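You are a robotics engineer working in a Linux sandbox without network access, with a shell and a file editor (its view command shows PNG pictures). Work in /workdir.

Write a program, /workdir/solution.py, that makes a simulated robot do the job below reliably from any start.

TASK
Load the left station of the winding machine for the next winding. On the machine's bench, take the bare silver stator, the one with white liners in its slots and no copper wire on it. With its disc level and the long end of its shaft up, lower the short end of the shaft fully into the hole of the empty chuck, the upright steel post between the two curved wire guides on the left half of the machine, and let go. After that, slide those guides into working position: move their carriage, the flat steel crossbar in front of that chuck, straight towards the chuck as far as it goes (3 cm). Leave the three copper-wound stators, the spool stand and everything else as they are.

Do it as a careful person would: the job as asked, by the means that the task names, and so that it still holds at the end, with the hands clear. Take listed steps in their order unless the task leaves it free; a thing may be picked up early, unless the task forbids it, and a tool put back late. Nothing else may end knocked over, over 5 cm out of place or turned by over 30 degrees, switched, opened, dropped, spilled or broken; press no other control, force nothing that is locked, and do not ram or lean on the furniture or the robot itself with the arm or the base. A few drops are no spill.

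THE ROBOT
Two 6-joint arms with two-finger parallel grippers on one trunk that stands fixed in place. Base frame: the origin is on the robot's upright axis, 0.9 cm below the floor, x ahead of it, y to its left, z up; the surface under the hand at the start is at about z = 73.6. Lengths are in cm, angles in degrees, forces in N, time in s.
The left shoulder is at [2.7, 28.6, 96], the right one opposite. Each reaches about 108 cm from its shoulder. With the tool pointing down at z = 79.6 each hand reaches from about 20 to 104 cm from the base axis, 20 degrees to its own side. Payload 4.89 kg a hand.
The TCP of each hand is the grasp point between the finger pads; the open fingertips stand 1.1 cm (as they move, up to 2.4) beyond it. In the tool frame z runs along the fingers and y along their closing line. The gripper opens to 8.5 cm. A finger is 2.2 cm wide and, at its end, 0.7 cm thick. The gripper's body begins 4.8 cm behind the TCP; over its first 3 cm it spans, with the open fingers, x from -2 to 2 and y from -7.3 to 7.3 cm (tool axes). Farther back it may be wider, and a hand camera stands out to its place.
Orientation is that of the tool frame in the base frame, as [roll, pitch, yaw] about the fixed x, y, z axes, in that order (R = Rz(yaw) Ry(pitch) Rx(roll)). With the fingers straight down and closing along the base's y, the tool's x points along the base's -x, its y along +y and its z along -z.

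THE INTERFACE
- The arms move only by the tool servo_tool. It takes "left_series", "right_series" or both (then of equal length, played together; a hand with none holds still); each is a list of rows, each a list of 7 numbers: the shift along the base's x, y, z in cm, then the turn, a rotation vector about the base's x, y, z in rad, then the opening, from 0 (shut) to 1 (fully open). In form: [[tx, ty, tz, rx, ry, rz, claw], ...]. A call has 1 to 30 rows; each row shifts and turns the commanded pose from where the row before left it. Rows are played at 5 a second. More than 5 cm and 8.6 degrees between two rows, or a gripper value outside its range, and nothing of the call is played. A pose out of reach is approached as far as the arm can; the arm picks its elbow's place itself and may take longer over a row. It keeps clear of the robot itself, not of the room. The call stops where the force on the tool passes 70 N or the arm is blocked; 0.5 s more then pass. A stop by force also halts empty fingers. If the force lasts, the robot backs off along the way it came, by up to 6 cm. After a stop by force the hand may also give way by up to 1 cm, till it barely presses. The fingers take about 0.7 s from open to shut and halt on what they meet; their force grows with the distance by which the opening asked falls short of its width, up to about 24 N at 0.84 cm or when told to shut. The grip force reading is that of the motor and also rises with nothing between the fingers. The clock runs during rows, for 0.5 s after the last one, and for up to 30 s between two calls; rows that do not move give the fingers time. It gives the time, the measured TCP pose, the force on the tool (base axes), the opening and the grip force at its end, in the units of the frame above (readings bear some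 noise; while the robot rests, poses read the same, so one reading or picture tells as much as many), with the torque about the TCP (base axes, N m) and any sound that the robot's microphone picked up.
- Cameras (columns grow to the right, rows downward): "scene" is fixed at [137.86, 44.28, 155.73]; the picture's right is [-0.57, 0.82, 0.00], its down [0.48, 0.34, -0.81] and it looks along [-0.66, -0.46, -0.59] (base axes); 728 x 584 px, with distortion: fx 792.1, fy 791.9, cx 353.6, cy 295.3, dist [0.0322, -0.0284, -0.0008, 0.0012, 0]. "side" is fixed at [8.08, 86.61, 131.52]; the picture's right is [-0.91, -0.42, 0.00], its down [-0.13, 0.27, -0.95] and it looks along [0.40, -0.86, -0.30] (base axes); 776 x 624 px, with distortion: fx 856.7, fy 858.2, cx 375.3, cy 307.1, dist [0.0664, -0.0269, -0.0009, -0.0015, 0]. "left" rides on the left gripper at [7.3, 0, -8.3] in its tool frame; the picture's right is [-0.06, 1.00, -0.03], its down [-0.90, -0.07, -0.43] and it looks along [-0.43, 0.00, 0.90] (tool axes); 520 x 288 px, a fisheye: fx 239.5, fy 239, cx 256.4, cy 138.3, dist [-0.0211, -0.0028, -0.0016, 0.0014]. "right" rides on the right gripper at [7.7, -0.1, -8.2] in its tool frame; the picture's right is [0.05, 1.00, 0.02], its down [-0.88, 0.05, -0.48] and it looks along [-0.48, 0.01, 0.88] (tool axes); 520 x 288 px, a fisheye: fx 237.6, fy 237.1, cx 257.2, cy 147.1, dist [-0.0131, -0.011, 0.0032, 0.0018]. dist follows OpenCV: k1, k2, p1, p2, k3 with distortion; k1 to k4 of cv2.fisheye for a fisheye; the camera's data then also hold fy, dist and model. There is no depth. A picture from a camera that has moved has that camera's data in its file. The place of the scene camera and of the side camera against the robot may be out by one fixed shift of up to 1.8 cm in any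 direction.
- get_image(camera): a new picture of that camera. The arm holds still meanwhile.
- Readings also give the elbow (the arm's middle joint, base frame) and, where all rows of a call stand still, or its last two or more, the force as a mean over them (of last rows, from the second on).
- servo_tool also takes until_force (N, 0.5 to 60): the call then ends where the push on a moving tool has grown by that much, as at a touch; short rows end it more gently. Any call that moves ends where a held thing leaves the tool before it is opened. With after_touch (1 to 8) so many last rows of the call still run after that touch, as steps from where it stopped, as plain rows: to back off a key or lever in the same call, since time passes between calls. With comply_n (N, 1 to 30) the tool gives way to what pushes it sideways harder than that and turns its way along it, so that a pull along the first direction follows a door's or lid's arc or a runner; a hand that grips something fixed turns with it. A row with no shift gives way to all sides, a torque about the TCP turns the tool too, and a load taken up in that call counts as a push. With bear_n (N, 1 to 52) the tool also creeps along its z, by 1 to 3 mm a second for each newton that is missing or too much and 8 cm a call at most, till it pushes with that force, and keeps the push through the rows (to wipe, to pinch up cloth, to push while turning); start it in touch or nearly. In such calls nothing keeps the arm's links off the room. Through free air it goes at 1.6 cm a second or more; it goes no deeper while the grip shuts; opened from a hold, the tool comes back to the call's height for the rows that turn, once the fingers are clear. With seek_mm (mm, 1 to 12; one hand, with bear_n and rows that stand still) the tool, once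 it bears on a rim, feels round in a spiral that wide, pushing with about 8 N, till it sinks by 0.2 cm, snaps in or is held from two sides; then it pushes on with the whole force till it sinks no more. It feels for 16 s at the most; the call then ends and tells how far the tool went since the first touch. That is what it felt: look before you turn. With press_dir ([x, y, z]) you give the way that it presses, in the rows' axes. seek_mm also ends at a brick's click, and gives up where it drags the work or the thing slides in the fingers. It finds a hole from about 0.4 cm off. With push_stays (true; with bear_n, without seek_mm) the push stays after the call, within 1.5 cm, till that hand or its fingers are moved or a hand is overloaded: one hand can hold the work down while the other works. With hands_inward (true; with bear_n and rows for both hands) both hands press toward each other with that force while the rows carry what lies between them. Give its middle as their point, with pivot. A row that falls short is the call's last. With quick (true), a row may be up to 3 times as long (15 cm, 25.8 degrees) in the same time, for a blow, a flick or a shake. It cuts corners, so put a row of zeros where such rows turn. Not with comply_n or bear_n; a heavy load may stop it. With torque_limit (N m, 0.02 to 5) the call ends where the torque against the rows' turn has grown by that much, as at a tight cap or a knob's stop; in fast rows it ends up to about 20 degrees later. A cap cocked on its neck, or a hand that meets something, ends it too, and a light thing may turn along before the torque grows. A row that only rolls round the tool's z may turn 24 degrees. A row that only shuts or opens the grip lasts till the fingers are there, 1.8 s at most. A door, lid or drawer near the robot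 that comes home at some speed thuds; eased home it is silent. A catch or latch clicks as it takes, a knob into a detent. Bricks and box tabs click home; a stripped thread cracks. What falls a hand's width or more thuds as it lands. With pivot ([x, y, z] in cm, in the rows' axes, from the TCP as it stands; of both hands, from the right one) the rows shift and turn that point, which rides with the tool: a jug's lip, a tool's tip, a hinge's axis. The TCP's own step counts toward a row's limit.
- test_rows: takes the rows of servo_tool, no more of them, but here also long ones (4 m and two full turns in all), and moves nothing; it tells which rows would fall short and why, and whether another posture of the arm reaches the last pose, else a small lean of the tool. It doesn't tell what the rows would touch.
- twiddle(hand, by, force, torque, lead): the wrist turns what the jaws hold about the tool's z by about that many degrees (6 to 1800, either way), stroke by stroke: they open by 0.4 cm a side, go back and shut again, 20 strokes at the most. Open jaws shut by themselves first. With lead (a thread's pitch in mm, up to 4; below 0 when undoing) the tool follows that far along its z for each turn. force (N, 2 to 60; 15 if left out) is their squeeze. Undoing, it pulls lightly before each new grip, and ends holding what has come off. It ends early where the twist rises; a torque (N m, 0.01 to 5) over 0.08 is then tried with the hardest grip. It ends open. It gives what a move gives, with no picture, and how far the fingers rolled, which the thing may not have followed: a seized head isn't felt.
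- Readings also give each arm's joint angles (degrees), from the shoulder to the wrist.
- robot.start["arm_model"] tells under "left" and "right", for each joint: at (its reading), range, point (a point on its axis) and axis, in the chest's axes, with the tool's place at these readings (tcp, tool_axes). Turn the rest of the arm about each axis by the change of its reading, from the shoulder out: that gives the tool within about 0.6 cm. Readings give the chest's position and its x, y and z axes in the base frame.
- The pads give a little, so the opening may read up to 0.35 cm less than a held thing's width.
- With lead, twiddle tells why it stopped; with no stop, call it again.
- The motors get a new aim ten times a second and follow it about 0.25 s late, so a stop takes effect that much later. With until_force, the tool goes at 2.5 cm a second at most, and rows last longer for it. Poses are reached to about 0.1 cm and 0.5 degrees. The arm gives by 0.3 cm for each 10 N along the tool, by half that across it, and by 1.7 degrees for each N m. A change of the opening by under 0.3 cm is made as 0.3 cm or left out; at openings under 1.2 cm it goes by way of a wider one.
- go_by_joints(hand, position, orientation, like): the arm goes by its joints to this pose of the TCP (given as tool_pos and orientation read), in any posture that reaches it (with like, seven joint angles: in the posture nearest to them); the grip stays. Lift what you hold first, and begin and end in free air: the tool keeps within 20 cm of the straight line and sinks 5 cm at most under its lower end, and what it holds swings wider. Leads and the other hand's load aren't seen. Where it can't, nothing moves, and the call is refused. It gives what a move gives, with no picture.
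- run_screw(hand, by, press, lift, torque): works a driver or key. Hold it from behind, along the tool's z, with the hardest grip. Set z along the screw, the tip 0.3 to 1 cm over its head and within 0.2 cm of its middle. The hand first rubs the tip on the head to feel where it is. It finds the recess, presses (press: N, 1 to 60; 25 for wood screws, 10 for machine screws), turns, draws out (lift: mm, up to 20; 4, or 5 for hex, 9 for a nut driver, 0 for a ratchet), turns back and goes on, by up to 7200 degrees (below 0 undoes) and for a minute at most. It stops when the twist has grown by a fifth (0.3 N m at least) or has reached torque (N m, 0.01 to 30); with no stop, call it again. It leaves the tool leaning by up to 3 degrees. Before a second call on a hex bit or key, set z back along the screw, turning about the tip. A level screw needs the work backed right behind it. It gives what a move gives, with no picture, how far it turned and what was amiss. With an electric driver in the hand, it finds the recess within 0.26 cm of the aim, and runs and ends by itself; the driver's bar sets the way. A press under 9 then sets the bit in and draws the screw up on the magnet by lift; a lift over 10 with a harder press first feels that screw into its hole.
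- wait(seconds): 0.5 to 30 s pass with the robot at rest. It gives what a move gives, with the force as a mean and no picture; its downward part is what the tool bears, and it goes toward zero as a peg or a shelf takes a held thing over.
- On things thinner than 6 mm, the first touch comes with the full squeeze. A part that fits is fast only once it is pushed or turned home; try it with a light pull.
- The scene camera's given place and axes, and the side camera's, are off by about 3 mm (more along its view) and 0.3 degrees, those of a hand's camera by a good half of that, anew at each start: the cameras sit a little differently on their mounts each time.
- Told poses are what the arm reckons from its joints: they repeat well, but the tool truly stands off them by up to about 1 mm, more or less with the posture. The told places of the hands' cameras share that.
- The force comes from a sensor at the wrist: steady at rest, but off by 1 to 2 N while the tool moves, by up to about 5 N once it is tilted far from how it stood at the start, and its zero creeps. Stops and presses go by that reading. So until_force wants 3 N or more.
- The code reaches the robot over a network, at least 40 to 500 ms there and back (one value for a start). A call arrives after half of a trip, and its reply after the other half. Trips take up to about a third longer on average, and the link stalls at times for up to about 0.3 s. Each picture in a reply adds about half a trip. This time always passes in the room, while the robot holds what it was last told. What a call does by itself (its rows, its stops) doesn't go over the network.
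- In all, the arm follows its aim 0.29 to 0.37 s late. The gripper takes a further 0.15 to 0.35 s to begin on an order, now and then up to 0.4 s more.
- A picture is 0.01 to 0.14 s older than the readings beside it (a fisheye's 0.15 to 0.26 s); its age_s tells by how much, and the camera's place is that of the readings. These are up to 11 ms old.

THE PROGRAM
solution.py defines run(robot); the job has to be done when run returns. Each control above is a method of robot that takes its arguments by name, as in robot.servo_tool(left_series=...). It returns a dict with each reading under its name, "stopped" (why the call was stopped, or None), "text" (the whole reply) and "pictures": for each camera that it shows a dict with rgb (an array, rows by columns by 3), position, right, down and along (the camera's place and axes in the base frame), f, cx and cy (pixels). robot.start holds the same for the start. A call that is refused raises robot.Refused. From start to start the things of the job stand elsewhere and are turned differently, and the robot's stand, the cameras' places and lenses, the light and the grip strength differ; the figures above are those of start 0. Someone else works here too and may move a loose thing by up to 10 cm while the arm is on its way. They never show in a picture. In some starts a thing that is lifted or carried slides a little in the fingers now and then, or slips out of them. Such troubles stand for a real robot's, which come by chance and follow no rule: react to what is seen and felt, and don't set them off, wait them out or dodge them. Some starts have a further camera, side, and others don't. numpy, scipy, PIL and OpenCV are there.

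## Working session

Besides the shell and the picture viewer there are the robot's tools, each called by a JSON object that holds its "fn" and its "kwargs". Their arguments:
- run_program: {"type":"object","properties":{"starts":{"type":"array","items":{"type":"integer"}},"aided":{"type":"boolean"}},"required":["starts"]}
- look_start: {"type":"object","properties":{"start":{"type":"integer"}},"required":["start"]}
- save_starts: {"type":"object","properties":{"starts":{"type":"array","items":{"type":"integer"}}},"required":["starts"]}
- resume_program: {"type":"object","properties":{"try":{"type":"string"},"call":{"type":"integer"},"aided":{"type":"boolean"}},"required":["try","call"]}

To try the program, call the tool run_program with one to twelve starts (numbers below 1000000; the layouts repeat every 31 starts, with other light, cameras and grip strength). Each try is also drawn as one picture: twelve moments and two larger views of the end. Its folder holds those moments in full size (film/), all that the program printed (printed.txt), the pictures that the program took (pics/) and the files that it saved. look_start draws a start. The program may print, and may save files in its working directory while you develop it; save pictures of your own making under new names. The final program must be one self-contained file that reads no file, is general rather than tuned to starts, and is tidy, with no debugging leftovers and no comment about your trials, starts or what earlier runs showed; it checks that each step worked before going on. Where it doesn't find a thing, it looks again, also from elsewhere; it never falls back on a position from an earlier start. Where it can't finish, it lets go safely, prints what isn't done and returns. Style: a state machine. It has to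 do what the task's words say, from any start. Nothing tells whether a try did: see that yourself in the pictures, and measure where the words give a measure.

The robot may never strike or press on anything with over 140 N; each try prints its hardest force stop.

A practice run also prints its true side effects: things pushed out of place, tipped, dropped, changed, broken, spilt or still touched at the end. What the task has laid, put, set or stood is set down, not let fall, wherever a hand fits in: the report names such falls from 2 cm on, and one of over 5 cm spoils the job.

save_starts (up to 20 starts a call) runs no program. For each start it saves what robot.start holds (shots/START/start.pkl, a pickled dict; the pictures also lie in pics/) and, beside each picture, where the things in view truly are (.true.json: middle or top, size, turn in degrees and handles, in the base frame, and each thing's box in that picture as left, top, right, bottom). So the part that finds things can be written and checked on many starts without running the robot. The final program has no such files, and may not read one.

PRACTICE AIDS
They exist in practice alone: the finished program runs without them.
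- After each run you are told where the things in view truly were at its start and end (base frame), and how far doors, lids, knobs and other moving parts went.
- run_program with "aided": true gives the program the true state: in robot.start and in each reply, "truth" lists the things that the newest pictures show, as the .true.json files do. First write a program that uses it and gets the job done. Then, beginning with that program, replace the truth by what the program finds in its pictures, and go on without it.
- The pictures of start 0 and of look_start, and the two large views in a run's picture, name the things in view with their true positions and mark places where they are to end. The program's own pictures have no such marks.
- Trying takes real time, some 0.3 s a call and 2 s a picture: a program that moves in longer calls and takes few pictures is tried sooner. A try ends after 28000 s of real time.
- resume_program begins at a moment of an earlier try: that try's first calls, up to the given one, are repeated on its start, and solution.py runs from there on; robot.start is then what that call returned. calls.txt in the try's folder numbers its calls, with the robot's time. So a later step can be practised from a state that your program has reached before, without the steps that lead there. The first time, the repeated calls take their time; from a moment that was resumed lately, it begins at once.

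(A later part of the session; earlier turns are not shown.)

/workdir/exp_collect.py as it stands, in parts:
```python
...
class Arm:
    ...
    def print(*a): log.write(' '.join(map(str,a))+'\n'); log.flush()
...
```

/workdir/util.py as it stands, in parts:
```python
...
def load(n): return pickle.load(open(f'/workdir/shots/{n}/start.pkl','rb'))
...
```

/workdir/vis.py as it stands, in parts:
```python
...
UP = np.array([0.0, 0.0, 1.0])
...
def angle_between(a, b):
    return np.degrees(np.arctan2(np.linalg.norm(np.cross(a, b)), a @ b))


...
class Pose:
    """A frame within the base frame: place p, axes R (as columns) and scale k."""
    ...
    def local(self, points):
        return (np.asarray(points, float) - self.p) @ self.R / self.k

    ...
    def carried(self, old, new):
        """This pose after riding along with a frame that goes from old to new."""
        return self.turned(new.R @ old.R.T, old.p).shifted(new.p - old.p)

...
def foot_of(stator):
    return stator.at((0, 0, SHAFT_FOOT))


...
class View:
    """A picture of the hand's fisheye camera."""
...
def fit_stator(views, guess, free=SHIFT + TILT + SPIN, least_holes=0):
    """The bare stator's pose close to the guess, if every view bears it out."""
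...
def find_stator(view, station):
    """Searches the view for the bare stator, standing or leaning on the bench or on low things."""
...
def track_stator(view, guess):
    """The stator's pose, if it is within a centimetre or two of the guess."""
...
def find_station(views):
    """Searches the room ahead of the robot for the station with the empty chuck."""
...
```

View /workdir/runs/018_start25/film.png

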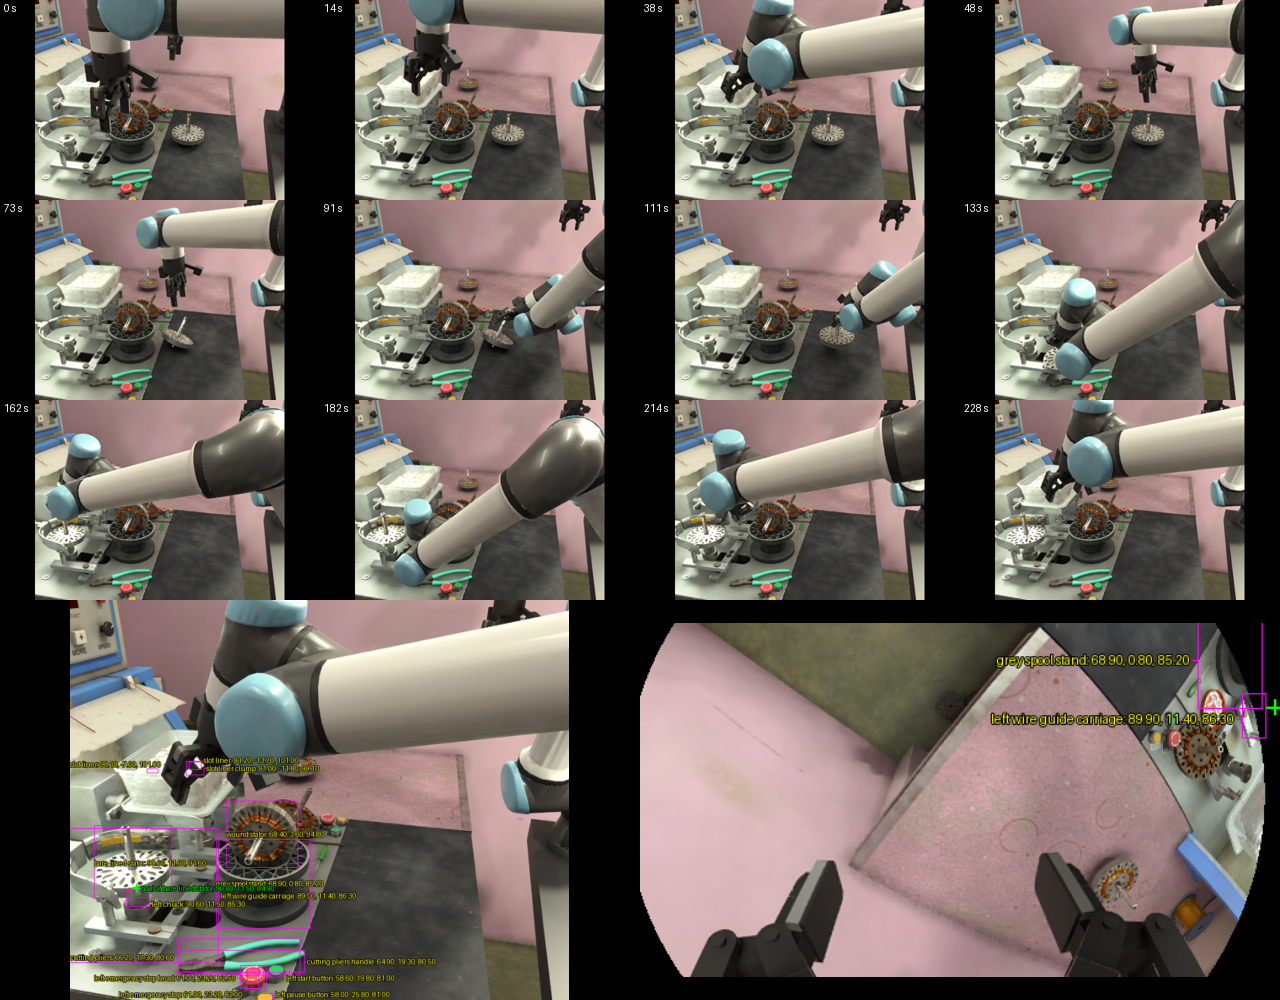

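```bash
cd /workdir && cat > t10.py <<'E'
import glob,json,sys,numpy as np
from PIL import Image
from vis import *
from multiprocessing import Pool
def one(d):
    views=[]
    for f in sorted(glob.glob(d+'/pics/*_left.png'))[1:]:
        p=json.load(open(f[:-3]+'json')); p['rgb']=np.array(Image.open(f).convert('RGB')); views.append(View(p))
    st=next(s for i in range(2,7) if (s:=find_station(views[i-2:i])))
    out=[];s=None;cam0=None
    for i,v in enumerate(views):
        if i<5: continue
        u,_,vt=np.linalg.svd(v.axes); cam=Pose(v.position,(u@vt).T)
        n=None
        if s: n=fit_stator([v],s) or track_stator(v,s.carried(cam0,cam))
        n=n or find_stator(v,st)
        if not n: out.append('-'); continue
        s,cam0=n,cam; c=s.local(cam.p)*s.k; f=st.local(foot_of(s))
        out.append('%.1f@%.0f,%.0f/%.0f'%(c[2],f[0],f[2],angle_between(s.axis,UP)) if c[2]<20.5 else 'o')
    return d[-7:]+' '+' '.join(out)
with Pool(4) as P:
    for r in P.map(one,sorted(glob.glob('runs/018_start*'))): print(r)
E
python t10.py; cat runs/018_start*/printed.txt | sort | uniq -c; for d in runs/018_start*; do cmp $d/solution.py solution.py; done
python - <<'E'
import glob
from PIL import Image
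ims=[Image.open(sorted(glob.glob(d+'/pics/*_left.png'))[-1]).convert('RGB').resize((416,230)) for d in sorted(glob.glob('/workdir/runs/018_start*'))]
W=Image.new('RGB',(416*3,230*4))
for i,m in enumerate(ims): W.paste(m,(416*(i%3),230*(i//3)))
W.save('/workdir/v/final_ends.png')
E
```

```text
start20 o o o o 15.4@-52,-0/0 8.2@-52,-0/0 8.1@-52,-0/1 8.1@-52,-0/0 8.1@-52,2/0 8.1@-52,3/0 8.1@-43,3/0 8.1@-33,3/0 8.1@-24,3/0 8.1@-16,3/0 8.1@-12,8/0 8.1@-7,9/0 8.1@-0,9/0 8.1@0,8/0 8.1@0,7/0 7.8@-0,4/0 15.1@-0,4/0 o o
start21 o o o o o o o o o 14.5@-43,1/26 7.4@-43,1/26 7.3@-43,1/26 7.3@-43,0/0 7.3@-43,2/0 7.3@-33,2/0 7.3@-23,2/0 7.3@-16,2/0 7.3@-12,8/0 7.3@-7,9/0 7.3@-0,9/0 7.3@0,8/0 7.3@0,7/0 7.2@1,7/1 7.2@1,8/0 7.2@0,8/0 7.2@0,7/0 7.3@0,5/0 14.3@0,5/0 o 20.4@0,5/0
start22 o o o o 14.4@-47,-0/0 7.4@-47,-0/0 7.4@-47,-0/0 7.4@-47,-0/0 7.4@-47,2/0 7.4@-47,2/0 7.4@-43,3/0 7.4@-33,2/0 7.4@-24,3/0 7.4@-16,2/0 7.4@-13,8/0 7.4@-7,9/0 7.4@-0,9/0 7.4@0,8/0 7.4@0,8/0 7.4@0,4/0 14.4@-0,4/0 o o
start23 o o o o 14.5@-49,-0/0 7.6@-49,-0/0 7.6@-49,-0/1 7.6@-49,-0/0 7.6@-49,3/0 7.6@-33,3/0 7.6@-24,3/0 7.6@-16,2/0 7.6@-13,8/0 7.6@-7,9/0 7.6@0,9/0 7.6@0,8/0 7.6@0,8/0 7.6@0,7/0 7.8@0,4/0 14.7@0,5/0 o o
start24 o o o o 15.6@-50,0/0 8.3@-50,0/0 8.3@-50,0/1 8.3@-50,0/0 8.3@-49,2/1 8.3@-33,2/0 8.3@-23,2/0 8.3@-16,2/1 8.3@-12,8/0 8.3@-7,9/0 8.3@0,9/0 8.3@0,8/0 8.3@0,8/0 8.3@0,5/0 15.4@0,5/0 o o
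start25 o o o o 15.1@-35,0/26 o o o o 15.5@-35,0/26 8.4@-35,0/26 8.7@-35,0/26 8.6@-35,0/0 8.6@-35,3/0 8.6@-43,2/0 8.6@-43,2/0 8.6@-33,2/0 8.7@-23,2/1 8.7@-16,2/0 8.7@-12,8/0 8.7@-7,9/0 8.7@0,9/0 8.7@0,8/0 8.7@0,8/0 8.7@0,8/0 8.7@0,8/0 8.8@0,4/0 15.6@0,4/0 o o
start26 o o o o 14.9@-44,-0/0 8.0@-44,-0/0 7.8@-44,-0/0 7.8@-44,-0/0 7.8@-44,2/0 7.8@-33,2/0 7.9@-23,2/0 7.8@-16,2/0 7.8@-12,8/0 7.8@-7,9/0 7.8@0,9/0 7.8@0,7/0 7.8@0,7/0 7.8@0,7/0 7.8@0,7/0 7.8@0,4/0 15.0@0,4/0 o o
start27 o o o o 15.2@-40,0/0 8.3@-40,0/0 8.3@-40,0/0 8.3@-40,0/0 8.3@-40,2/0 8.3@-43,2/0 8.3@-43,3/0 8.3@-33,2/0 8.3@-23,2/0 8.3@-16,2/0 8.3@-12,8/0 8.3@-7,9/0 8.3@0,9/0 8.3@0,8/0 8.3@0,8/0 8.3@0,8/0 8.3@0,7/0 8.3@0,5/1 15.3@0,5/0 o o
start28 o o o o 15.5@-47,-0/0 8.4@-47,-0/0 8.5@-47,-0/1 8.5@-47,-0/0 8.5@-47,2/1 8.5@-33,2/0 8.5@-23,2/0 8.5@-16,2/0 8.5@-12,8/0 8.5@-7,9/0 8.5@0,9/0 8.5@0,8/0 8.5@0,8/0 8.5@0,8/0 8.5@0,8/0 8.5@0,7/0 8.5@0,4/0 15.5@0,4/0 o o o
start29 o o o o 14.4@-46,-0/0 7.3@-46,-0/0 7.3@-46,-0/0 7.3@-46,-0/0 7.3@-46,2/0 7.3@-33,3/0 7.3@-23,3/0 7.3@-16,2/0 7.3@-12,8/0 7.3@-7,9/0 7.3@-0,9/0 7.3@-0,8/0 7.3@-0,8/0 7.3@-0,8/0 7.3@-0,8/0 7.3@-0,4/0 14.3@-0,4/0 o o
start30 o o o o 14.5@-38,-0/0 7.5@-38,-0/0 7.7@-38,-0/0 7.6@-38,-0/0 7.7@-38,2/0 7.6@-43,3/0 7.6@-43,2/0 7.6@-33,2/0 7.6@-24,2/0 7.6@-16,3/0 7.6@-12,8/0 7.6@-7,9/0 7.6@0,9/0 7.6@0,8/0 7.6@0,8/0 7.6@0,7/0 7.6@0,4/0 14.6@0,4/0 o o
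     11 Done.
```

View /workdir/v/final_ends.png

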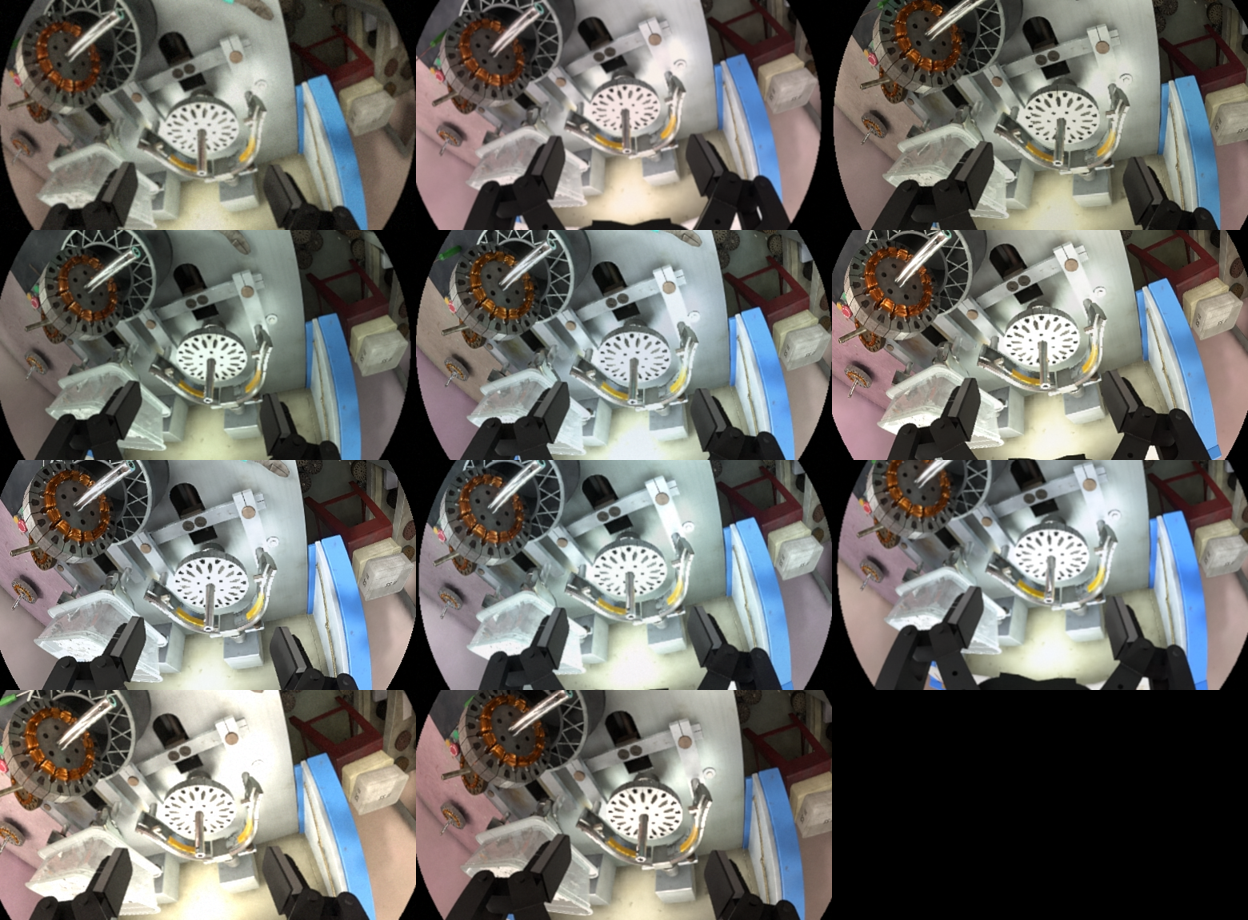

